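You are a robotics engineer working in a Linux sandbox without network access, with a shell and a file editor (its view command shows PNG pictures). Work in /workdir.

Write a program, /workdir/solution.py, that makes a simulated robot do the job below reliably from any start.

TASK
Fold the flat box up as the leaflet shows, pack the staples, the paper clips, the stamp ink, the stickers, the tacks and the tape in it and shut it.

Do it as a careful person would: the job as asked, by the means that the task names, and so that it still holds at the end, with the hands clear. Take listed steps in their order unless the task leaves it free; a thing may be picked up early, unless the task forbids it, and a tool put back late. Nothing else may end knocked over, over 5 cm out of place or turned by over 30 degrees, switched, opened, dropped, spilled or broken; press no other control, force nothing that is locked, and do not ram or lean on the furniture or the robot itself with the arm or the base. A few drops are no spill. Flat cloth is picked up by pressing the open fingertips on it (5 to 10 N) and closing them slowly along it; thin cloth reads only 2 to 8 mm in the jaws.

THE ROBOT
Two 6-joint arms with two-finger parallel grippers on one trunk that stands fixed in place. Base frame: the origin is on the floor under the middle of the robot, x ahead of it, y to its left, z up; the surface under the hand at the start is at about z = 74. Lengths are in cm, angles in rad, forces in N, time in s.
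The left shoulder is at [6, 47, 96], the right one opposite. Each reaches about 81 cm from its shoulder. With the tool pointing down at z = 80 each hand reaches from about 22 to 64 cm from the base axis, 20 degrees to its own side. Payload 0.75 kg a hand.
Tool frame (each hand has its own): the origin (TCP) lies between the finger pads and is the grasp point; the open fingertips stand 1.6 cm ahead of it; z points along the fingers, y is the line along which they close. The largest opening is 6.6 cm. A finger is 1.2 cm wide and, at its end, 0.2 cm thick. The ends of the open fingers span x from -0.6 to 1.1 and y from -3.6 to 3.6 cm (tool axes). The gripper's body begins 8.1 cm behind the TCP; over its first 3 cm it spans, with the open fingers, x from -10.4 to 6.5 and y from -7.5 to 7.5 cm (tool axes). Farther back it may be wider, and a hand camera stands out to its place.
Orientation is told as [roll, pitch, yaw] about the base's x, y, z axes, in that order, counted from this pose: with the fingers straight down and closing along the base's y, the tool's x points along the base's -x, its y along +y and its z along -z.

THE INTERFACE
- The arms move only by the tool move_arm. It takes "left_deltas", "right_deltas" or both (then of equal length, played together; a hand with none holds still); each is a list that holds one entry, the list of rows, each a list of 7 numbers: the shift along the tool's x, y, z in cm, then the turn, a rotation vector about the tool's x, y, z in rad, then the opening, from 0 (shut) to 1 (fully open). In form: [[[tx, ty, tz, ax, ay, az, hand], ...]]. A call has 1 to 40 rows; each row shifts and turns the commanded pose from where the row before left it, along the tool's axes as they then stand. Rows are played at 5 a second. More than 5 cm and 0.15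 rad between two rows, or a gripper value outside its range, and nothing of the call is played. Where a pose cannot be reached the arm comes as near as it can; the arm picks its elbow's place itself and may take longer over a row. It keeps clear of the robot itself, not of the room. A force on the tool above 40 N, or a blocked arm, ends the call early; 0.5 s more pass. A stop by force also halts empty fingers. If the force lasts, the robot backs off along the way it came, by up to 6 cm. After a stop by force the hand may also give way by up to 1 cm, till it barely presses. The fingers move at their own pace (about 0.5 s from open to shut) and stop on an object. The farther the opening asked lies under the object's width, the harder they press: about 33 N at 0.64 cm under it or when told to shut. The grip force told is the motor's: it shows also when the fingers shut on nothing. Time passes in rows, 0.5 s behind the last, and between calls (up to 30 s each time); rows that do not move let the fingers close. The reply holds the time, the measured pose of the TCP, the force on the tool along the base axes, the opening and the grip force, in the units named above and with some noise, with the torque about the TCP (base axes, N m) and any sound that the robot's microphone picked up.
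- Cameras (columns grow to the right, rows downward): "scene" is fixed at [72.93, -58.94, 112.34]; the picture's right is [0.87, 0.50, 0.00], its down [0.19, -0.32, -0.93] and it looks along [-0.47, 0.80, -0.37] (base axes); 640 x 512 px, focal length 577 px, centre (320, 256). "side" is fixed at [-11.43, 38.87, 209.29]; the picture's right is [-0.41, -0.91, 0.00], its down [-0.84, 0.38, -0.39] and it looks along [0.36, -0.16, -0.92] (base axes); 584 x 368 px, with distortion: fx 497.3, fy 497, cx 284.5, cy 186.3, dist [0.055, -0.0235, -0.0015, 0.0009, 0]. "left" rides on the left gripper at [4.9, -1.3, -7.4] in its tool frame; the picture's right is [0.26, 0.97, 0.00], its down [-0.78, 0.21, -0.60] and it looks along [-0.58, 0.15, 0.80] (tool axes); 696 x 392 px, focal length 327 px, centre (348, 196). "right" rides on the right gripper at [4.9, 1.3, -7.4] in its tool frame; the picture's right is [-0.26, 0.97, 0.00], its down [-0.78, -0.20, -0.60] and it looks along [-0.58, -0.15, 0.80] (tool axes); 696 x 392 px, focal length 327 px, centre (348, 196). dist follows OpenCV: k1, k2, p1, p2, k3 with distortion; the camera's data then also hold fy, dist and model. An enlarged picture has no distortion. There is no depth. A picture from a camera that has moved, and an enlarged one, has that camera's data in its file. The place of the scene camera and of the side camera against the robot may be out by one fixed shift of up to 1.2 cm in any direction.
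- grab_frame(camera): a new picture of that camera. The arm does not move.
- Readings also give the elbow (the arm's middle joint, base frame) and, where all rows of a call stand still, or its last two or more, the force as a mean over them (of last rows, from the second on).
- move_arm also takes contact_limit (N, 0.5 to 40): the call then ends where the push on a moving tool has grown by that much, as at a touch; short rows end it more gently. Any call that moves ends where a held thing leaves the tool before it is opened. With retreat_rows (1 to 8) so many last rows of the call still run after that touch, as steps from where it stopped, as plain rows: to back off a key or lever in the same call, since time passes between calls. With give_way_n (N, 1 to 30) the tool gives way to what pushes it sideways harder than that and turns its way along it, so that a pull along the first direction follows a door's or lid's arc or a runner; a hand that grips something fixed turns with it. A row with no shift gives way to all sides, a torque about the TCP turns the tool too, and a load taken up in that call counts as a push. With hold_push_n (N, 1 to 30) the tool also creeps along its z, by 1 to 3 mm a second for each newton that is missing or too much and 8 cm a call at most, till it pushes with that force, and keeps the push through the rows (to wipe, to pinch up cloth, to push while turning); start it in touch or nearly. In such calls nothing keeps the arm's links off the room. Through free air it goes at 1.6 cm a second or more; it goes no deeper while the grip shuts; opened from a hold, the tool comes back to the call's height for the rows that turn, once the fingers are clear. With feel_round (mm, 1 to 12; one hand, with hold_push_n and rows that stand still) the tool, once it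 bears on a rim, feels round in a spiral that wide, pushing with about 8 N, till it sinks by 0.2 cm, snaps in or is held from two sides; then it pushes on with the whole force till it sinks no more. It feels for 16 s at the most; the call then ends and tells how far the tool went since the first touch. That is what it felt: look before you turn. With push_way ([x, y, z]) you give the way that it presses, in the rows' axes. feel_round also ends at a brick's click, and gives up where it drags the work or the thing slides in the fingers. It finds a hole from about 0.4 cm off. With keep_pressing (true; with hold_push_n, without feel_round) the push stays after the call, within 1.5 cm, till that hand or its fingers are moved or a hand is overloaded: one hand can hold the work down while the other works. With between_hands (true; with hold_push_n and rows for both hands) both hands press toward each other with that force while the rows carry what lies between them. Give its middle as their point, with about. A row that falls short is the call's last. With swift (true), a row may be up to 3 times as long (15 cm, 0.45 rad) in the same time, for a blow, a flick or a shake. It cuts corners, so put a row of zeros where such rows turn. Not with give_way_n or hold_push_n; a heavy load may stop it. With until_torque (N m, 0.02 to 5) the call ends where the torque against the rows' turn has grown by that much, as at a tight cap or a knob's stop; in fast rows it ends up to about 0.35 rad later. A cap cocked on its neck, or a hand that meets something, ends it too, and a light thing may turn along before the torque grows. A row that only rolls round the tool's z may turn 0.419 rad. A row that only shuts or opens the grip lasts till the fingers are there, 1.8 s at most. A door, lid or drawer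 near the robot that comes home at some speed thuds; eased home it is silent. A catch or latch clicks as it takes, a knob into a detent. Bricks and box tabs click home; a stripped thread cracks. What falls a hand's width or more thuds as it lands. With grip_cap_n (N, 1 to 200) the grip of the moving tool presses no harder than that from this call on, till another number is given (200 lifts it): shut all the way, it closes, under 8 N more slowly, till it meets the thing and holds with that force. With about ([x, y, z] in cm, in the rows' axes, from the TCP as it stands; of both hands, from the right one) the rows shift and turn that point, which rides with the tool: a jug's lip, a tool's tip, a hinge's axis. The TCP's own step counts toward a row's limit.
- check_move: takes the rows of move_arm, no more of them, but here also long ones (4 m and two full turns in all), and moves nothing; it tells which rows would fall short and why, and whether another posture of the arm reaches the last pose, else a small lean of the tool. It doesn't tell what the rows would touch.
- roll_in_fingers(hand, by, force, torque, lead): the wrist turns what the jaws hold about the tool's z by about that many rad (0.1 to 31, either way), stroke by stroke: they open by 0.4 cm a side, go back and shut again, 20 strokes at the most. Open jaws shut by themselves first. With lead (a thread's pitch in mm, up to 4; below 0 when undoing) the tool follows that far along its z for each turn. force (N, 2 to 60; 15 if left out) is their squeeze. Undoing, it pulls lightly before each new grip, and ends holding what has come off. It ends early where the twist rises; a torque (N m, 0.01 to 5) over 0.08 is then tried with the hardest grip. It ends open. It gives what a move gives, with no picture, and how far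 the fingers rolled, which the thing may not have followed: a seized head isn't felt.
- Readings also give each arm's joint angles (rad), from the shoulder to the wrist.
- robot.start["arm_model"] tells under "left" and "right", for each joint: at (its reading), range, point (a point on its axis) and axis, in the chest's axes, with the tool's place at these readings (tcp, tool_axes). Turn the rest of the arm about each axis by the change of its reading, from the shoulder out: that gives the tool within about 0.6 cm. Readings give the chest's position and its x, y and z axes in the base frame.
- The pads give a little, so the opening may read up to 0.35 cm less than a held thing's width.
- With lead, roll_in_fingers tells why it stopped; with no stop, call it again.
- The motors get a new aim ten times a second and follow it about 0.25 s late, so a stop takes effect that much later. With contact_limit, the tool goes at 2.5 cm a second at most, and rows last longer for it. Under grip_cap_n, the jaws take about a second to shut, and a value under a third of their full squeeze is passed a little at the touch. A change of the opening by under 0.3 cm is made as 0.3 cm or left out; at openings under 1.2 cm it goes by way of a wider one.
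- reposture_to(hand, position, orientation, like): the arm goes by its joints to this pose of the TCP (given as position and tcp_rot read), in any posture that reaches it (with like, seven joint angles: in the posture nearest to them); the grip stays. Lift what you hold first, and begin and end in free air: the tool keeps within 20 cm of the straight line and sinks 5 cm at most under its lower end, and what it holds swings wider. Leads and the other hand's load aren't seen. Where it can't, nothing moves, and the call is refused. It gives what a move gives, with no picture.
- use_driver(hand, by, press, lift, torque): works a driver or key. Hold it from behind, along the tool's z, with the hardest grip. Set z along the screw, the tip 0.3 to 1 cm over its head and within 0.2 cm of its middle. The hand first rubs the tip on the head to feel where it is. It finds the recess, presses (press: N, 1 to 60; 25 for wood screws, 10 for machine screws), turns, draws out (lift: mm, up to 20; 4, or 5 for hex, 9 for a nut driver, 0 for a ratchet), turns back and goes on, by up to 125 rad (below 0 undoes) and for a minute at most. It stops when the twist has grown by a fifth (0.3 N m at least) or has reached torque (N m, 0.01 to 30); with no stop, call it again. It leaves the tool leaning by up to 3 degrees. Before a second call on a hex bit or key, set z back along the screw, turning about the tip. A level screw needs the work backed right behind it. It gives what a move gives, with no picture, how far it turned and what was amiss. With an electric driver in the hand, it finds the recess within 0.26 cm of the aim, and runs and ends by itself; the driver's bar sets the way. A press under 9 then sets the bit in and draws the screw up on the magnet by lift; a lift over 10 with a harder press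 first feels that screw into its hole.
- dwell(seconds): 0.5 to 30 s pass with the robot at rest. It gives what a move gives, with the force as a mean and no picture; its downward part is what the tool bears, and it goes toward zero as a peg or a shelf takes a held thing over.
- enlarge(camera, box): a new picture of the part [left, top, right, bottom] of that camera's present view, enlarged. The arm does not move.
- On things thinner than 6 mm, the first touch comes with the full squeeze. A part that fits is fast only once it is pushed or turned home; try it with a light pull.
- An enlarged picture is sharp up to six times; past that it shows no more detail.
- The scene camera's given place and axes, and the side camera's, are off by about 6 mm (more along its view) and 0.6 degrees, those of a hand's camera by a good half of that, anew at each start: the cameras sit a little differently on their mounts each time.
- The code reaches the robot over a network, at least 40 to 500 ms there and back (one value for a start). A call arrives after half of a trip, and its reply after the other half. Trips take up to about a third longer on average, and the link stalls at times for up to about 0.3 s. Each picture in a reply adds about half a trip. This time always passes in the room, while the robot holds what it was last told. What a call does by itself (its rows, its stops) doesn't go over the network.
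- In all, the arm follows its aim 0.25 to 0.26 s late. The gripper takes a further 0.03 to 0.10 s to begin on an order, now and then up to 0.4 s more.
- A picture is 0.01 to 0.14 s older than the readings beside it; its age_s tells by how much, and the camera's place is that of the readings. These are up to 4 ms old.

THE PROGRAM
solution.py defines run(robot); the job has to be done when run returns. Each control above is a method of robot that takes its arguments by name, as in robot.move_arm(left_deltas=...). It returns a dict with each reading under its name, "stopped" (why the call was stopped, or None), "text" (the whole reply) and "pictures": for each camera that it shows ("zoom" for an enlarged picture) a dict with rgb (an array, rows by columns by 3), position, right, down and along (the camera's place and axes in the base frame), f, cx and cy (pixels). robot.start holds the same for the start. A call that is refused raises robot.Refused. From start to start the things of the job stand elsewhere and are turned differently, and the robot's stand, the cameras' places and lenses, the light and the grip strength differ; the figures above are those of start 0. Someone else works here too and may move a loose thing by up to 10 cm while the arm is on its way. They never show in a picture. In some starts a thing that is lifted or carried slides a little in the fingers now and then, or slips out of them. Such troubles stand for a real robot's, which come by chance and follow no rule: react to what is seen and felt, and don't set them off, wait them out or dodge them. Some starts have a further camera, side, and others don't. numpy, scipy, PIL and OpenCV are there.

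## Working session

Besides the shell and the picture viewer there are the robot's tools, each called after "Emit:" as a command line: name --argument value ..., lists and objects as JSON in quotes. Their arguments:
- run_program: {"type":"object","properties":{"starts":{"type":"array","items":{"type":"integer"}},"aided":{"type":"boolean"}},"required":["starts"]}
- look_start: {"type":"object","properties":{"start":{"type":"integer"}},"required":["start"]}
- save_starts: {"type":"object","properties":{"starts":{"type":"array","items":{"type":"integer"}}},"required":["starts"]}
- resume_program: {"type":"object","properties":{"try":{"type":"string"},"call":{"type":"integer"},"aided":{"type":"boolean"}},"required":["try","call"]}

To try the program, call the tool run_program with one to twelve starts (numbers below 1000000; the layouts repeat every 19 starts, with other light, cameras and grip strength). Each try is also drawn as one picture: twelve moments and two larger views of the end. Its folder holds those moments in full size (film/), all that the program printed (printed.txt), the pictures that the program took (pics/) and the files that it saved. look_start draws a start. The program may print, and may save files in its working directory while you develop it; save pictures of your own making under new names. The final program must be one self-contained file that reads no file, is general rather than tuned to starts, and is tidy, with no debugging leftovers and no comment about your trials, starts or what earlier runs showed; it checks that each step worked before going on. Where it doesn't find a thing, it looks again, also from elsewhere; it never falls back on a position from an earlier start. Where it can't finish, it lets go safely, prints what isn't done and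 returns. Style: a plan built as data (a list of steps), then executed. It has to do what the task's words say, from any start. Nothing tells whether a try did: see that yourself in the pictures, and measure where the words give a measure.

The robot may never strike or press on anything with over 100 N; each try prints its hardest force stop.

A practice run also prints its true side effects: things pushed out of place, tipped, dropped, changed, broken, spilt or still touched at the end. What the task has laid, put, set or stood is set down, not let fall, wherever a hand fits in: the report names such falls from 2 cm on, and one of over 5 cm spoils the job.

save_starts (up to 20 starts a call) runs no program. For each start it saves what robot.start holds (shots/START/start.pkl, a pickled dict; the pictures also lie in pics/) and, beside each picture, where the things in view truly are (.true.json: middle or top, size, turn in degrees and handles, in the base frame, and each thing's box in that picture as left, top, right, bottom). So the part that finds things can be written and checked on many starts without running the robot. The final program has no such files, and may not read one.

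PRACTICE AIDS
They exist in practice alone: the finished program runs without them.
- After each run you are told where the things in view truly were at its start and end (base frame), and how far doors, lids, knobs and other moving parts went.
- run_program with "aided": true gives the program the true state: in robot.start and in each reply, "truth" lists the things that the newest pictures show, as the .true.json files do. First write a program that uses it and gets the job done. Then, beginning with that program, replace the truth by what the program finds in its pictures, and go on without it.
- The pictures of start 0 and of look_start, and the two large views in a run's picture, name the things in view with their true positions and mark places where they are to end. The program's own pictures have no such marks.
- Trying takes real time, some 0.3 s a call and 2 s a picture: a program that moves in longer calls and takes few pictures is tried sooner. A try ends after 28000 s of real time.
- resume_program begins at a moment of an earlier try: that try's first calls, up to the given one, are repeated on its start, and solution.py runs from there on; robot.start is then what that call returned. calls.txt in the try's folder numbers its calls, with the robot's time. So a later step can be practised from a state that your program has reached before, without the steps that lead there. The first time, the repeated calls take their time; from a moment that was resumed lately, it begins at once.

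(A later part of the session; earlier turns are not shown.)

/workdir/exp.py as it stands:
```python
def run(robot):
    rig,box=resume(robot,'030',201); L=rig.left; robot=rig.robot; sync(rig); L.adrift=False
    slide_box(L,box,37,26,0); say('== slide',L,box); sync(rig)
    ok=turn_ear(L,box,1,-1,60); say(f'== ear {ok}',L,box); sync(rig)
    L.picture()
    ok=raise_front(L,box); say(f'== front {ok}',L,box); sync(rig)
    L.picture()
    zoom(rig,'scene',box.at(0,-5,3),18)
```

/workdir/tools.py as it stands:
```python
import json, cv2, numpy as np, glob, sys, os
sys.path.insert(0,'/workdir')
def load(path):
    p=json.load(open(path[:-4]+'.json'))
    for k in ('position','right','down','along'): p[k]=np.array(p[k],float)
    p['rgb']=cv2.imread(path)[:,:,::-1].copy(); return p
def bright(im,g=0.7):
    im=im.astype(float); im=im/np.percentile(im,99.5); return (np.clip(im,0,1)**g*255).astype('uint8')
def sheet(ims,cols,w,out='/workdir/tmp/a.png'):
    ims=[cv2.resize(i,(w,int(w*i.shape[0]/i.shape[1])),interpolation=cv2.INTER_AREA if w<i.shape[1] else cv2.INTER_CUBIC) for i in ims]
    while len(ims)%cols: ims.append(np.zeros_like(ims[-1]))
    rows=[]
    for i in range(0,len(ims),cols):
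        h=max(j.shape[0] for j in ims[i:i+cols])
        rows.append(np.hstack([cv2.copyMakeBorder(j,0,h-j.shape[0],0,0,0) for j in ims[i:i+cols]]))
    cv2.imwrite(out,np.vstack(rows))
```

View /workdir/tmp/a.png

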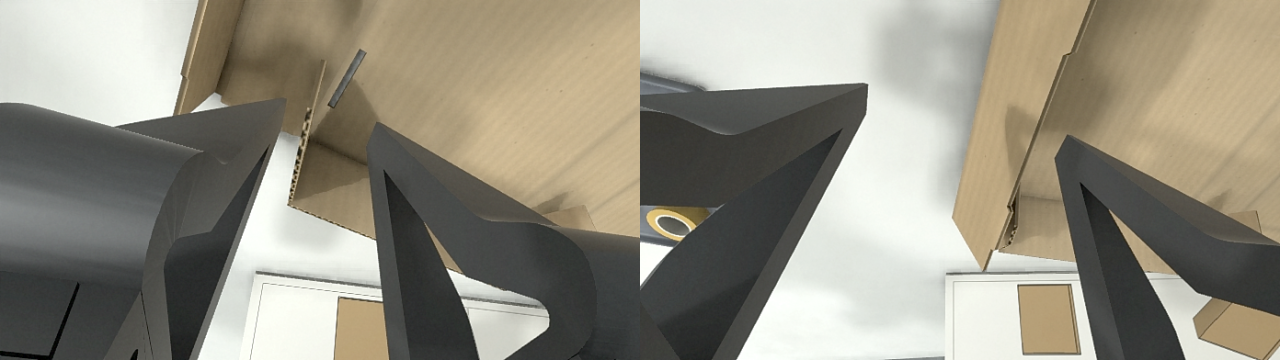

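```bash
cd /workdir; ls; ls src runs | head -80; wc -l src/* dev.py exp.py; cat build.sh last.sh
```

```text
build.sh
dev.py
exp.py
exp_fold.py
kit.py
last.sh
model.py
pics
runs
shots
solution.py
src
start0
tmp
tools.py
vis0.py
runs:
002_start13
003_start11
004_start11
005_start11
006_start2
007_start13
008_start11
009_start13
010_start11
011_start11
012_start11
013_start11
014_start11
015_start11
016_start11
017_start11
018_start11
019_start11
020_start11
021_start11
022_start11
023_start11
024_start11
025_start11
026_start11
027_start11
028_start11
029_start11
030_start11
031_start11

src:
10_geometry.py
20_arm.py
30_view.py
40_blank.py
60_folding.py
  108 src/10_geometry.py
  216 src/20_arm.py
   37 src/30_view.py
  126 src/40_blank.py
  201 src/60_folding.py
   81 dev.py
    8 exp.py
  777 total
#!/bin/bash
cd /workdir; cat src/*.py dev.py exp.py > solution.py; python3 -c "import solution"
#!/bin/bash
# usage: last.sh [cols] [width] -> prints log of the newest run and makes tmp/a.png of its pictures
d=$(ls -d /workdir/runs/* | tail -1); echo $d; cut -c1-260 $d/log.txt; tail -1 $d/printed.txt
python3 - $d $1 $2 <<'P'
import sys; sys.path.insert(0,'/workdir')
from tools import *
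fs=[f for f in sorted(glob.glob(sys.argv[1]+'/pics/*.png')) if '/000_' not in f]
if fs: sheet([bright(cv2.imread(f)) for f in fs],int(sys.argv[2]) if len(sys.argv)>2 else 3,int(sys.argv[3]) if len(sys.argv)>3 else 480)
P
```

```bash
cd /workdir; cat src/10_geometry.py src/20_arm.py
```

```text
import cv2
import numpy as np
from scipy import ndimage
from scipy.optimize import least_squares
from scipy.spatial.transform import Rotation

# ---------------------------------------------------------------- geometry

X, Y, Z = np.eye(3)
DOWN = np.diag([-1.0, 1.0, -1.0])


def unit(v):
    v = np.asarray(v, float)
    return v / np.linalg.norm(v)


def spin(vector):
    """Rotation matrix of a rotation vector."""
    x, y, z = vector
    angle = (x * x + y * y + z * z) ** 0.5
    if angle < 1e-9:
        return np.eye(3)
    k = np.array([[0, -z, y], [z, 0, -x], [-y, x, 0]]) / angle
    return np.eye(3) + np.sin(angle) * k + (1 - np.cos(angle)) * k @ k


def rot(axis, degrees):
    return spin(unit(axis) * np.radians(degrees))


def turn_of(matrix):
    return Rotation.from_matrix(matrix).as_rotvec()


def frame(along, across):
    """Tool axes with the fingers pointing along one way and closing across another."""
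    z = unit(along)
    y = unit(across - z * np.dot(across, z))
    return np.column_stack([np.cross(y, z), y, z])


# ---------------------------------------------------------------- the arms' kinematics

SHOULDER = {"left": np.array([6.0, 47.0, 96.0]), "right": np.array([6.0, -47.0, 96.0])}
HANDED = {"left": -1, "right": 1}
UPPER_ARM, FOREARM, HAND, CROOK = 30.594, 30.0, 19.97, 0.1974
LOWEST = np.array([-3.054, -1.815, 0.035, -3.054, -1.833, -3.054])
HIGHEST = np.array([3.054, 1.222, 3.107, 3.054, 2.199, 3.054])
FLANGE = np.array([[0.0, 0.0, 1.0], [0.0, 1.0, 0.0], [-1.0, 0.0, 0.0]])
STIFFNESS = np.array([50.0, 300.0, 170.0, 40.0, 100.0, 10.0])
TIP_X, TIP_Z, SPAN = 0.38, 1.55, 6.6


def links(side, q):
    """Tool point, tool axes, elbow and wrist at the joint angles q."""
    s = HANDED[side]
    axes = spin(Z * s * q[0]) @ spin(Y * q[1])
    elbow = SHOULDER[side] + axes @ [6.0, 0.0, 30.0]
    axes = axes @ spin(Y * (q[2] - np.pi / 2))
    wrist = elbow + axes[:, 0] * FOREARM
    axes = axes @ spin(X * s * q[3]) @ spin(Y * q[4]) @ spin(X * s * q[5]) @ FLANGE
    return wrist + HAND * axes[:, 2], axes, elbow, wrist


def forward(side, q):
    return links(side, q)[:2]


def tip_jacobian(side, q, across):
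    """How a finger's end, so far off the tool's middle, moves with each joint."""
    def end(angles):
        point, axes = forward(side, angles)
        return point + axes @ [TIP_X, across, TIP_Z]

    return np.column_stack([(end(q + step) - end(q)) / 1e-4 for step in np.eye(6) * 1e-4])


def postures(side, point, axes):
    """Both sets of joint angles that give a tool pose; none where it is too far."""
    s = HANDED[side]
    w = point - HAND * axes[:, 2] - SHOULDER[side]
    far = np.linalg.norm(w)
    if not 5 < far < UPPER_ARM + FOREARM - 0.02:
        return []
    waist = np.arctan2(w[1], w[0])
    lift = np.arccos(w[2] / far) - np.arccos((UPPER_ARM ** 2 + far ** 2 - FOREARM ** 2) / (2 * UPPER_ARM * far))
    bend = np.pi - np.arccos((UPPER_ARM ** 2 + FOREARM ** 2 - far ** 2) / (2 * UPPER_ARM * FOREARM))
    m = (spin(Z * waist) @ spin(Y * (lift + bend - np.pi / 2))).T @ axes @ FLANGE.T
    pitch = np.arccos(np.clip(m[0, 0], -1, 1))
    return [np.array([s * waist, lift - CROOK, bend + CROOK, s * np.arctan2(k * m[1, 0], -k * m[2, 0]),
                      k * pitch, s * np.arctan2(k * m[0, 1], k * m[0, 2])]) for k in (1, -1)]


def nearest_posture(side, point, axes, like):
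    found = postures(side, point, axes)
    return min(found, key=lambda q: np.abs(q - like).sum()) if found else None


def within_limits(q, margin=0.0):
    return q is not None and bool(np.all(q > LOWEST + margin) and np.all(q < HIGHEST - margin))


def by_tip(point, axes, across=0.0):
    """Tool pose that puts the fingers' end, so far off the middle, at a point."""
    return np.asarray(point, float) - axes @ [TIP_X, across, TIP_Z], axes


# ---------------------------------------------------------------- moving an arm

class Trouble(Exception):
    """A step did not work out."""


class Arm:
    """One arm, moved in true coordinates: joint offsets, sag and friction are made up for."""

    push = (np.zeros(3), 0.0)

    def __init__(self, rig, side):
        self.rig, self.side = rig, side
        self.offset = np.zeros(6)
        self.mount = np.zeros(6)
        self.trim = np.zeros(6)
        self.way = np.zeros(6)
        self.opening = SPAN
        self.adrift = True
        self.aim = self.read()
        self.goal = self.joints()

    def reading(self, name):
        return self.rig.last[f"{self.side}_{name}"]

    def read(self):
        axes = Rotation.from_euler("xyz", self.reading("tcp_rot")).as_matrix() @ DOWN
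        return np.array(self.reading("position"), float), axes

    def joints(self):
        return np.delete(np.array(self.reading("joint angles"), float), 2) + self.offset

    def pose(self):
        return forward(self.side, self.joints())

    def lag(self, q, way):
        """How far the joints stay behind their aim, under gravity and friction."""
        point, _, elbow, wrist = links(self.side, q)
        out = [np.hypot(*(p - SHOULDER[self.side])[:2]) for p in (elbow, wrist, point)]
        load = 0.105 * out[0] + 0.08 * out[1] + 0.035 * out[2]
        sag = np.array([0, 2.3 * load, 5, 0, 0, 0])
        friction = np.array([5, 5 + 1.05 * load, 8, 3, 2.5, 5])
        return (way * friction - sag) / 1000 - self.trim

    def strain(self, q):
        """How far beyond their place the joints must aim for a finger to push as it should."""
        force, across = self.push
        if not np.any(force):
            return np.zeros(6)
        return force @ tip_jacobian(self.side, q, across) / 100 / STIFFNESS

    def rows(self, joint_path, openings, pace=1):
        """The rows that take the arm through these true joint angles."""
        rows = []
        for q, opening in zip(joint_path, openings):
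            self.way = np.clip(self.way + (q - self.goal) / 0.002, -1, 1)
            aim = q - self.offset + self.lag(q, self.way) + self.strain(q)
            point, axes = forward(self.side, np.clip(aim, LOWEST + 0.003, HIGHEST - 0.003))
            shift, turn = point - self.aim[0], turn_of(self.aim[1].T @ axes)
            parts = int(max(np.linalg.norm(shift) / 4.9, np.linalg.norm(turn) / 0.148) / pace) + 1
            for part in range(parts):
                now = self.aim[1] @ spin(turn * part / parts)
                rows.append([*map(float, now.T @ shift / parts), *map(float, turn / parts), float(np.clip(opening / SPAN, 0, 1))])
            self.aim, self.goal, self.opening = (point, axes), q, opening
        return rows

    def track(self, poses, step, turn, start=None):
        """Joint angles and openings along straight lines through poses (point, axes[, opening])."""
        q, opening = self.goal if start is None else start, self.opening
        point, axes = forward(self.side, q)
        path, openings = [], []
        for pose in poses:
            wide = pose[2] if len(pose) > 2 else opening
            shift, twist = pose[0] - point, turn_of(axes.T @ pose[1])
            parts = int(max(np.linalg.norm(shift) / step, np.linalg.norm(twist) / turn) - 1e-6) + 1
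            for share in np.arange(1, parts + 1) / parts:
                q = nearest_posture(self.side, point + share * shift, axes @ spin(share * twist), q)
                if not within_limits(q):
                    raise Trouble(f"the {self.side} hand cannot reach {np.round(pose[0])}")
                path.append(q)
                openings.append(opening + share * (wide - opening))
            point, axes, opening = pose[0], pose[1], wide
        return path, openings

    def play(self, path, openings, **options):
        return self.rig.play({self: self.rows(path, openings, 3 if options.get("swift") else 1)}, **options)

    def move(self, *poses, step=2.5, turn=0.11, **options):
        return self.play(*self.track(poses, step, turn), **options)

    def swing(self, q, opening=None, **options):
        """Goes to joint angles by the straight way in joint space."""
        opening = self.opening if opening is None else opening
        path, last = [], forward(self.side, self.goal)
        for share in np.linspace(0, 1, 121)[1:]:
            here = self.goal + share * (q - self.goal)
            point, axes = forward(self.side, here)
            if share == 1 or np.linalg.norm(point - last[0]) > 3.2 or np.linalg.norm(turn_of(last[1].T @ axes)) > 0.105:
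                path.append(here)
                last = point, axes
        return self.play(path, [opening] * len(path), **options)

    def posture_for(self, poses):
        """The joint angles at the first pose from which all the others can be passed through, or None."""
        found = []
        for q in postures(self.side, *poses[0][:2]):
            try:
                path = self.track(poses, 4.0, 0.2, q)[0]
            except Trouble:
                continue
            if all(within_limits(p, 0.09) for p in path) and min(abs(p[4]) for p in path) > 0.12:
                found.append(q)
        return max(found, key=lambda q: q[4]) if found else None

    def effort(self, poses):
        """How far the joints have to turn to begin a path; infinite if it cannot be followed."""
        q = self.posture_for(poses)
        return np.inf if q is None else np.abs(q - self.goal).max() + 10 * (q[4] < 0)

    def begin(self, poses, opening, height):
        """Goes over at a safe height to above the first pose of a path."""
        above = [np.r_[poses[0][0][:2], max(height, poses[0][0][2])], poses[0][1]]
        q = self.posture_for([above, *poses])
        if q is None:
            raise Trouble(f"the {self.side} hand cannot work at {np.round(poses[0][0])}")
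        self.rise(height)
        self.swing(q, opening, grip_cap_n=200)
        if self.adrift:
            self.rezero()

    def rise(self, height):
        lack = height - forward(self.side, self.goal)[0][2]
        if lack > 0.5:
            self.shift(Z * lack)

    def shift(self, by, **options):
        point, axes = forward(self.side, self.goal)
        return self.move((point + by, axes), **options)

    def grip(self, opening, **options):
        return self.play([self.goal], [opening], **options)

    def give(self):
        """How soft the arm is here, against its stiffness at half reach."""
        return max(0.8, (np.hypot(*(forward(self.side, self.goal)[0] - SHOULDER[self.side])[:2]) / 36) ** 2)

    def miss(self):
        return self.pose()[0] - forward(self.side, self.goal)[0]

    def settle(self, tolerance=0.12, tries=3):
        """In free air: corrects the aim until the hand is where it should be."""
        for _ in range(tries):
            wanted = self.goal - self.joints()
            if np.linalg.norm(self.miss()) < tolerance and np.abs(wanted).max() < 0.012:
                break
            self.trim -= np.clip(wanted, -0.03, 0.03)
            self.way = np.where(np.abs(wanted) > 0.003, np.sign(wanted), self.way)
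            self.play([self.goal], [self.opening])

    def resync(self):
        """After a stop the aim is where the arm has got to."""
        self.goal, self.aim, self.way = self.joints(), self.read(), np.zeros(6)
        self.adrift = True

    def rezero(self):
        """In free air: tells the controller outright where the aim is."""
        turned = Rotation.from_matrix(self.aim[1] @ DOWN).as_euler("xyz")
        self.rig.last = self.rig.robot.reposture_to(hand=self.side, position=self.aim[0].tolist(), orientation=turned.tolist(),
                                                    like=list(self.reading("joint angles")))
        self.adrift = False

    def picture(self):
        """The hand camera's picture with the joint readings at which it was taken."""
        view = View(self.rig.robot.grab_frame(camera=self.side)["pictures"][self.side])
        view.joints = self.joints() - self.offset
        view.opening = self.reading("opening")
        view.point, view.axes = self.camera(view.joints)
        return view

    def camera(self, joints, offset=None, mount=None):
        offset = self.offset if offset is None else offset
        mount = self.mount if mount is None else mount
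        point, axes = forward(self.side, joints + offset)
        place, turned = self.rig.hand_camera[self.side]
        return point + axes @ (place + mount[:3]), axes @ spin(mount[3:]) @ turned


class Rig:
    """The robot, its newest readings and its two arms."""

    def __init__(self, robot):
        self.robot, self.last = robot, robot.start
        self.left, self.right = Arm(self, "left"), Arm(self, "right")
        self.hand_camera = {}
        for arm in (self.left, self.right):
            view, (point, axes) = View(robot.start["pictures"][arm.side]), arm.read()
            self.hand_camera[arm.side] = axes.T @ (view.point - point), axes.T @ view.axes

    def play(self, rows, **options):
        """Plays rows of one or both arms; tells whether all of them were reached."""
        count = max(len(r) for r in rows.values())
        for arm, own in rows.items():
            own += [[0.0] * 6 + [own[-1][6]]] * (count - len(own))
        for first in range(0, count, 40):
            deltas = {f"{arm.side}_deltas": [own[first:first + 40]] for arm, own in rows.items()}
            self.last = self.robot.move_arm(**deltas, **options)
            if self.last["stopped"] or "out of reach" in self.last["text"]:
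                for arm in rows:
                    arm.resync()
                return False
        return True

    def picture(self, camera):
        return View(self.robot.grab_frame(camera=camera)["pictures"][camera])
```

```bash
cd /workdir; cat src/30_view.py src/40_blank.py src/60_folding.py
```

```text
# ---------------------------------------------------------------- pictures

class View:
    """A picture and the camera that took it."""

    def __init__(self, picture):
        self.rgb = np.asarray(picture["rgb"])
        self.point = np.array(picture["position"], float)
        u, _, v = np.linalg.svd(np.column_stack([picture[k] for k in ("right", "down", "along")]))
        self.axes = u @ v
        self.focal = np.array([picture["f"], picture.get("fy") or picture["f"]], float)
        self.centre = np.array([picture["cx"], picture["cy"]], float) - 0.5
        self.dist = np.zeros(5) if picture.get("dist") is None else np.resize(np.array(picture["dist"], float), 5)
        smooth = cv2.GaussianBlur(self.rgb.astype(np.float32), (0, 0), 0.8)
        total = smooth.sum(2)
        self.light = total / np.percentile(total, 90)
        self.warmth = (smooth[..., 0] - smooth[..., 2]) / (total + 10)

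    def project(self, points, camera=None):
        point, axes = camera or (self.point, self.axes)
        local = (points - point) @ axes
        flat = local[..., :2] / np.maximum(local[..., 2:], 0.5)
        if self.dist.any():
            k1, k2, p1, p2, k3 = self.dist
            x, y = flat[..., 0], flat[..., 1]
            r2 = np.minimum(x * x + y * y, 1.0)
            k = 1 + r2 * (k1 + r2 * (k2 + r2 * k3))
            flat = np.stack([x * k + 2 * p1 * x * y + p2 * (r2 + 2 * x * x), y * k + p1 * (r2 + 2 * y * y) + 2 * p2 * x * y], -1)
        return flat * self.focal + self.centre

    def sample(self, image, pixels):
        return ndimage.map_coordinates(image, [pixels[..., 1], pixels[..., 0]], order=1, cval=np.nan)

    def ahead(self, points):
        return (points - self.point) @ self.axes[:, 2] > 2


# ---------------------------------------------------------------- the box

# The box's own axes: x across it (to its right side), y from the front wall to the lid, z up,
# from the middle of its underside. Each panel: its parent, a point and the way of its crease, its outline.
CARD = 0.3


def mirrored(half):
    return half + [(-x, y) for x, y in half[::-1]]


PANELS = {
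    "base": (None, None, None, mirrored([(10.15, -8.65), (10.15, 8.65)])),
    "front wall": ("base", (0, -8.65), (-1, 0), mirrored([(10.3, -14.05), (10.3, -8.65)])),
    "wall top": ("front wall", (0, -14.05), (-1, 0), mirrored([(9.9, -14.65), (9.9, -14.05)])),
    "inner wall": ("wall top", (0, -14.65), (-1, 0),
                   mirrored([(3.8, -19.8), (4.0, -20.1), (7.2, -20.1), (7.4, -19.8), (9.6, -19.8), (9.9, -14.65)])),
    "back wall": ("base", (0, 8.65), (1, 0), mirrored([(10.2, 8.65), (10.2, 14.05)])),
    "lid": ("back wall", (0, 14.05), (1, 0), mirrored([(9.8, 14.05), (9.8, 30.45)])),
    "lid flap": ("lid", (0, 30.45), (1, 0), mirrored([(9.25, 30.45), (8.1, 34.95)])),
}
SIDE = [(10.15, -8.4), (15.5, -8.4), (15.5, 8.4), (10.15, 8.4)]
EAR = [(10.45, 8.4), (15.3, 8.4), (15.3, 12.4), (14.35, 14.36), (10.45, 14.36)]
WING = [(9.8, 14.7), (10.6, 14.9), (11.6, 15.5), (12.5, 16.5), (13.5, 18), (14.25, 19.65), (14.25, 28), (9.8, 29.75)]
for hand, s in HANDED.items():
    PANELS[f"{hand} side"] = ("base", (s * 10.15, 0), (0, -s), [(s * x, y) for x, y in SIDE][::s])
    PANELS[f"{hand} lid wing"] = ("lid", (s * 9.7, 0), (0, -s), [(s * x, y) for x, y in WING][::s])
    for end, t in (("front", -1), ("back", 1)):
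        PANELS[f"{hand} {end} ear"] = (f"{hand} side", (0, t * 8.25), (t, 0), [(s * x, t * y) for x, y in EAR][::s * t])


def blank_outline(step=0.6):
    """Points along the flat blank's rim, and their outward normals."""
    shapes = [np.array(panel[3], np.float32) for panel in PANELS.values()]
    points, normals = [], []
    for shape in shapes:
        for a, b in zip(shape, np.roll(shape, -1, 0)):
            length = np.linalg.norm(b - a)
            count = int(length / step) if length > 0.8 else 0
            normal = np.array([b[1] - a[1], a[0] - b[0]]) / length
            for share in (np.arange(count) + 0.5) / max(count, 1):
                point = a + share * (b - a)
                if all(cv2.pointPolygonTest(other, tuple(map(float, point + normal * out)), False) < 0
                       for other in shapes for out in (0.15, 0.5, 0.8)):
                    points.append([*point, CARD])
                    normals.append([*normal, 0])
    return np.array(points), np.array(normals)


RIM, RIM_NORMALS = blank_outline()


class Box:
    """Where the box stands and how far each crease is bent."""

    def __init__(self, x, y, z, yaw):
        self.origin, self.yaw = np.array([x, y, z], float), yaw
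        self.bend = dict.fromkeys(list(PANELS)[1:], 0.0)

    @property
    def axes(self):
        return rot(Z, self.yaw)

    def at(self, *point):
        return self.origin + np.squeeze(np.array(point, float)) @ self.axes.T

    def place(self, pose):
        """A pose in the box's axes, told in the robot's."""
        return (self.at(pose[0]), self.axes @ pose[1], *pose[2:])


def rim_matches(view, points, normals, camera, reach):
    """Where the card ends in a picture near each given rim point: which were found, pixels, pixel normals."""
    pixels = view.project(points, camera)
    way = view.project(points + 0.1 * normals, camera) - pixels
    way /= np.linalg.norm(way, axis=1)[:, None] + 1e-9
    steps = np.arange(-reach - 4, reach + 4.01, 0.5)
    line = pixels[:, None] + steps[:, None] * way[:, None]
    warmth, light = view.sample(view.warmth, line), view.sample(view.light, line)
    drop = np.nan_to_num((warmth[:, 4:-12] - warmth[:, 12:-4]) * (np.minimum(light[:, :-16], light[:, 16:]) > 0.42))
    best, rows = drop.argmax(1), np.arange(len(points))
    near = best[:, None] + 7 + np.arange(-4, 5)
    weight = np.clip(np.nan_to_num(warmth[:, :-2] - warmth[:, 2:])[rows[:, None], near], 0, None) ** 2 + 1e-12
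    along = (steps[near + 1] * weight).sum(1) / weight.sum(1)
    found = (drop[rows, best] > 0.06) & ((points - camera[0]) @ camera[1][:, 2] > 3)
    return found, pixels + along[:, None] * way, way


def lock_on_blank(view, box):
    """Matches the blank's rim in a hand camera's picture whose place is known only roughly."""
    points, normals = box.at(RIM), RIM_NORMALS @ box.axes.T
    change = np.zeros(6)

    def camera(x):
        return view.point + x[:3], spin(x[3:]) @ view.axes

    for reach in (45, 30, 20, 12, 6, 4):
        found, pixels, way = rim_matches(view, points, normals, camera(change), reach)

        def misfit(x):
            gaps = ((view.project(points[found], camera(x)) - pixels[found]) * way[found]).sum(1)
            return np.r_[gaps, x[:3] * 0.5, x[3:] * 5]

        change = least_squares(misfit, change, loss="cauchy", f_scale=max(0.5, reach / 6)).x
    good = np.flatnonzero(found)[np.abs(misfit(change)[:-6]) < 0.8]
    return RIM[good], pixels[good], way[good]


def calibrate(arm, box, matches, box_is_known):
    """Finds the arm's joint offsets and camera mount, and the blank's place, from matched rims."""
    start = np.r_[arm.offset, arm.mount, box.origin, box.yaw]
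    firm = 100.0 if box_is_known else 0.0
    spread = np.r_[0.02, 0.015, 0.015, 0.05, 0.05, 0.05, [0.3] * 3, [0.006] * 3]

    def misfit(x):
        blank = Box(*x[12:])
        gaps = [((view.project(blank.at(rim), arm.camera(view.joints, x[:6], x[6:12])) - pixels) * way).sum(1)
                for view, (rim, pixels, way) in matches]
        return np.r_[np.concatenate(gaps) * 0.3, x[:12] / spread, (x[12:] - start[12:]) * (firm + np.array([0.05, 0.05, 3, 0.05]))]

    x = least_squares(misfit, start, loss="soft_l1", f_scale=1.0, x_scale=np.r_[spread, 1, 1, 1, 1]).x
    arm.goal = arm.goal + x[:6] - arm.offset
    arm.offset, arm.mount, box.origin, box.yaw = x[:6], x[6:12], x[12:15], x[15]
    return np.median(np.abs(misfit(x)[:-16])) / 0.3


# ---------------------------------------------------------------- folding flaps

def rest_after(angle):
    """Where a crease springs back to after it has been bent so far."""
    return max(0.0, 0.6 * (angle - 14))


def cos(degrees):
    return np.cos(np.radians(degrees))


def sin(degrees):
    return np.sin(np.radians(degrees))


class Flap:
    """A flap that rises from a panel lying on the table, and one place along its crease to work at."""

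    def __init__(self, box, crease, out, width, ledge=0.9):
        self.box, self.width, self.ledge = box, width, ledge
        self.hinge, self.out = np.array([*crease, CARD / 2]), np.array([*out, 0.0])
        self.sense, self.clear = 1, 10

    def point(self, out, height):
        return np.r_[(self.hinge + out * self.out)[:2], height]

    def edge(self, angle, short=0.0):
        """How far out and how high the flap's free edge is at an angle."""
        return (self.width - short) * np.array([cos(angle), sin(angle)]) + [0, CARD / 2]

    def hand(self, place, lean, across=0.0, opening=None):
        """The pose with the fingers' end at (out, height), leaning over the parent panel; across > 0 means the inner finger."""
        axes = rot(np.cross(self.out, Z), lean) @ frame(-Z, -self.sense * self.out)
        pose = self.box.place(by_tip(self.point(*place), axes, self.sense * across))
        return pose if opening is None else (*pose, opening)

    def finger(self, arm, which):
        """How far out the inner (1) or the outer (-1) finger's end is."""
        point, axes = arm.pose()
        end = point + axes @ [TIP_X, which * self.sense * arm.reading("opening") / 2, TIP_Z]
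        return (end - self.box.at(self.hinge)) @ (self.box.axes @ self.out)

    def choose_sense(self, arm, lean):
        def effort(sense):
            self.sense = sense
            return arm.effort([self.hand((self.width / 2, 12), 0), self.hand((self.width / 2, 0), -5), self.hand((-3, 1.5), lean)])

        self.sense = min((1, -1), key=effort)


def lever_up(arm, flap, angle, enough, lean=48):
    """One finger holds the parent panel down while the other levers the flap up by its edge, stroke by stroke, until the
    jaws have shut to less than enough. Tells where the inner finger then is, or None."""
    wide = min(flap.width + flap.ledge, SPAN)
    near = far = flap.edge(angle)[0]

    def outer(out, z, tilt):
        return flap.hand((out, z), tilt, -wide / 2, wide)

    flap.choose_sense(arm, lean)
    arm.begin([outer(far + 1.2, 1.0, -7)], wide, flap.box.origin[2] + flap.clear)
    for stroke in range(7):
        arm.move(outer(far + 0.9, 1.2, -7), outer(far + 0.8, 0.5, -7))
        if not stroke:
            arm.settle()
        arm.push = (-Z * 6, -flap.sense * wide / 2)
        arm.move(outer(far + 0.8, 0, -7), outer(near - 0.3 - 0.016 * angle, 0, -7), step=0.4)
        edge = flap.finger(arm, -1) - 0.2
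        arm.push = (-Z * 30, flap.sense * wide / 5)
        arm.move(outer(edge, 0, -3.0), turn=0.03)
        say('press', arm, flap.box)
        gap = arm.reading("opening") - 0.3
        inner, drift = edge - (wide + gap) / 2 - 0.1, 1.3 if angle < 15 else 0.6
        rows = arm.rows(*arm.track([(*outer(edge - 0.03, 0, -3.0)[:2], 0)], 5, 1))
        arm.push = (-Z * 30, flap.sense * gap / 2)
        shares = np.linspace(0, 1, int((lean + 3) / 8.4) + 2)[1:]
        rows += arm.rows(*arm.track([flap.hand((inner - drift * s, CARD), s * (lean + 3) - 3, (gap - 0.6 * s) / 2) for s in shares], 5, 1))
        arm.rig.play({arm: rows}, grip_cap_n=14)
        say('tilt', arm, flap.box)
        gap, inner = arm.reading("opening"), flap.finger(arm, 1)
        held = gap > 0.1 and arm.reading("grip_force") > 4 or 0.5 < gap and angle > 28
        if held and gap < enough:
            return inner
        arm.push = Arm.push
        if held:
            angle = max(angle, rest_after(angle + lean))
            eased = min(gap + 1.0, SPAN)
            arm.move(flap.hand((inner, CARD), lean, gap / 2), flap.hand((inner, CARD + 0.2), lean, eased / 2, eased), step=0.5, grip_cap_n=200)
            near, far = inner + flap.edge(angle + 4)[0], inner + 1.4 + flap.edge(angle - 4)[0]
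        else:
            arm.move(flap.hand((inner + 1, 3.2), lean, 0, gap), grip_cap_n=200)
            near, far = edge - drift - 1.5, edge + 0.2
        arm.move(outer(far + 0.9, 2.0 + 0.1 * wide * lean / 10, lean / 2), outer(far + 0.9, 2.0, -7), turn=0.147)
        say('back', arm, flap.box)
    arm.rise(flap.box.origin[2] + flap.clear)
    return None


def fold_up(arm, flap, angle=0.0, lean=52):
    """Levers a flap up until the jaws get it by its faces, and bends it over; tells whether that worked."""
    inner = lever_up(arm, flap, angle, flap.width - 1.6)
    if inner is None:
        return False
    arm.push = (-Z * 12, 0.0)
    arm.move(flap.hand((inner, CARD), lean - 4, min(arm.reading("opening"), 1.0) / 2), flap.hand((inner, CARD), lean, CARD / 2), step=0.5)
    say('clamp', arm, flap.box)
    held = 0.1 < arm.reading("opening") < 0.8
    arm.push = Arm.push
    arm.move(flap.hand((inner, CARD + 0.2), lean / 2, CARD / 2), flap.hand((0, CARD + 0.4), -5, CARD / 2), step=1.0)
    arm.move(flap.hand((0.7, 1.2), -5, 0, 4.5), grip_cap_n=200)
    arm.move(flap.hand((0.7, flap.clear), 0))
    return held


def fold_flat(arm, flap, angle, to=176):
    """One finger holds the parent panel down while the other folds a raised flap right over and lets it come back."""
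    reach, height = flap.edge(angle)
    beside = reach + CARD / 2 - 0.13 * height
    inner = np.array([beside - SPAN, CARD])

    def between(outer):
        way = outer - inner
        gap = min(np.linalg.norm(way), SPAN)
        return flap.hand(inner, np.degrees(np.arctan2(way[1], way[0])), gap / 2, gap)

    flap.choose_sense(arm, 35)
    start = flap.hand((reach + 1.0, height), 0, -SPAN / 2)
    arm.begin([start], SPAN, flap.box.origin[2] + flap.clear)
    arm.move(start, flap.hand((reach + 0.9, 1.5), -2, -SPAN / 2), flap.hand((beside, 0.7), -2, -SPAN / 2), step=1.5)
    arm.settle()
    arm.push = (-Z * 16, flap.sense * SPAN / 2)
    arm.move(flap.hand(inner, 2, SPAN / 2), step=0.3)
    say('press', arm, flap.box)
    arc = [between(flap.edge(a, flap.width - 2.6) + CARD / 2 * np.array([sin(a), -cos(a)])) for a in np.linspace(95, to, 7)]
    arm.push = (-Z * 16, flap.sense * 1.0)
    arm.move(*arc, turn=0.12, step=0.6)
    say('over', arm, flap.box)
    arm.move(*arc[-2::-1], flap.hand(inner, 3, SPAN / 2, SPAN), turn=0.147, step=1.0)
    say('back', arm, flap.box)
    arm.push = Arm.push
    arm.move(flap.hand(inner + [0, 1.2], 0, SPAN / 2), flap.hand(inner + [1.5, 2.5], 0, SPAN / 2))
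    arm.rise(flap.box.origin[2] + flap.clear)


def turn_ear(arm, box, s, t, begin=0, to=156):
    """Pinches an ear of a raised side (s: left -1, right 1; t: front -1, back 1) and turns it in."""
    def pose(angle, sense, height=3.7):
        point = np.array([s * (10.15 - 4.3 * sin(angle)), t * (8.25 + 4.3 * cos(angle)), height])
        return box.place(by_tip(point, rot(Z, s * t * angle) @ frame(-Z, sense * X)))

    sense = min((1, -1), key=lambda k: arm.effort([pose(a, k) for a in np.linspace(begin, to, 5)]))
    path = [pose(a, sense, 3.55) for a in np.linspace(begin, to, 12)[1:]]
    start = pose(begin, sense)
    arm.begin([start, *path], 4.5, box.origin[2] + 10)
    arm.move(start)
    arm.grip(0)
    held = arm.reading("opening") > 0.1
    if held:
        arm.move(*path, turn=0.147)
        say('ear', arm, box)
        arm.move(*[pose(a, sense) for a in np.linspace(to, rest_after(to), 7)[1:]], turn=0.147)
    arm.grip(3.0)
    arm.rise(box.origin[2] + 10)
    return held


def slide_box(arm, box, x, y, yaw):
    """Presses both fingertips on the box's floor and slides it to a new place."""
    def pose(share, turn, height=CARD):
        there = Box(*(box.origin + share * (np.array([x, y, box.origin[2]]) - box.origin)), box.yaw + share * (yaw - box.yaw))
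        return there.place(by_tip((0, 0, height), rot(Z, turn) @ DOWN))

    turn = min((0, 90, 180, 270), key=lambda k: arm.effort([pose(0, k), pose(1, k)]))
    arm.begin([pose(0, turn), pose(1, turn)], SPAN, box.origin[2] + 10)
    arm.move(pose(0, turn, 1.0))
    arm.push = (-Z * 10, 0.0)
    arm.move(pose(0, turn), step=0.4)
    arm.move(*[pose(share, turn) for share in (0.25, 0.5, 0.75, 1)], step=1.2, turn=0.06)
    say('slid', arm, box)
    arm.push = Arm.push
    box.origin[:2], box.yaw = (x, y), yaw
    arm.rise(box.origin[2] + 10)


def raise_front(arm, box):
    """Levers the front wall up against the ears; tells whether it got there."""
    flap = Flap(box, (0, -8.65), (0, -1), 6.15)
    flap.clear = 11
    inner = lever_up(arm, flap, 0.0, 4.9)
    if inner is None:
        return False
    gap = arm.reading("opening")
    arm.push = (-Z * 25, flap.sense * gap / 2)
    arm.move(flap.hand((inner, CARD), 48, gap / 2 - 0.3), grip_cap_n=25)
    say('home', arm, box)
    arm.push = (-Z * 10, flap.sense * SPAN / 2)
    arm.move(flap.hand((inner, CARD + 0.2), 45, SPAN / 2, SPAN), flap.hand((inner, CARD), 10, SPAN / 2), step=0.4, grip_cap_n=200)
    say('eased', arm, box)
    arm.push = Arm.push
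    arm.move(flap.hand((inner, 1.5), 5, SPAN / 2), flap.hand((-1.2, 3), 0, SPAN / 2), flap.hand((-1.2, flap.clear), 0, SPAN / 2))
    return True
```

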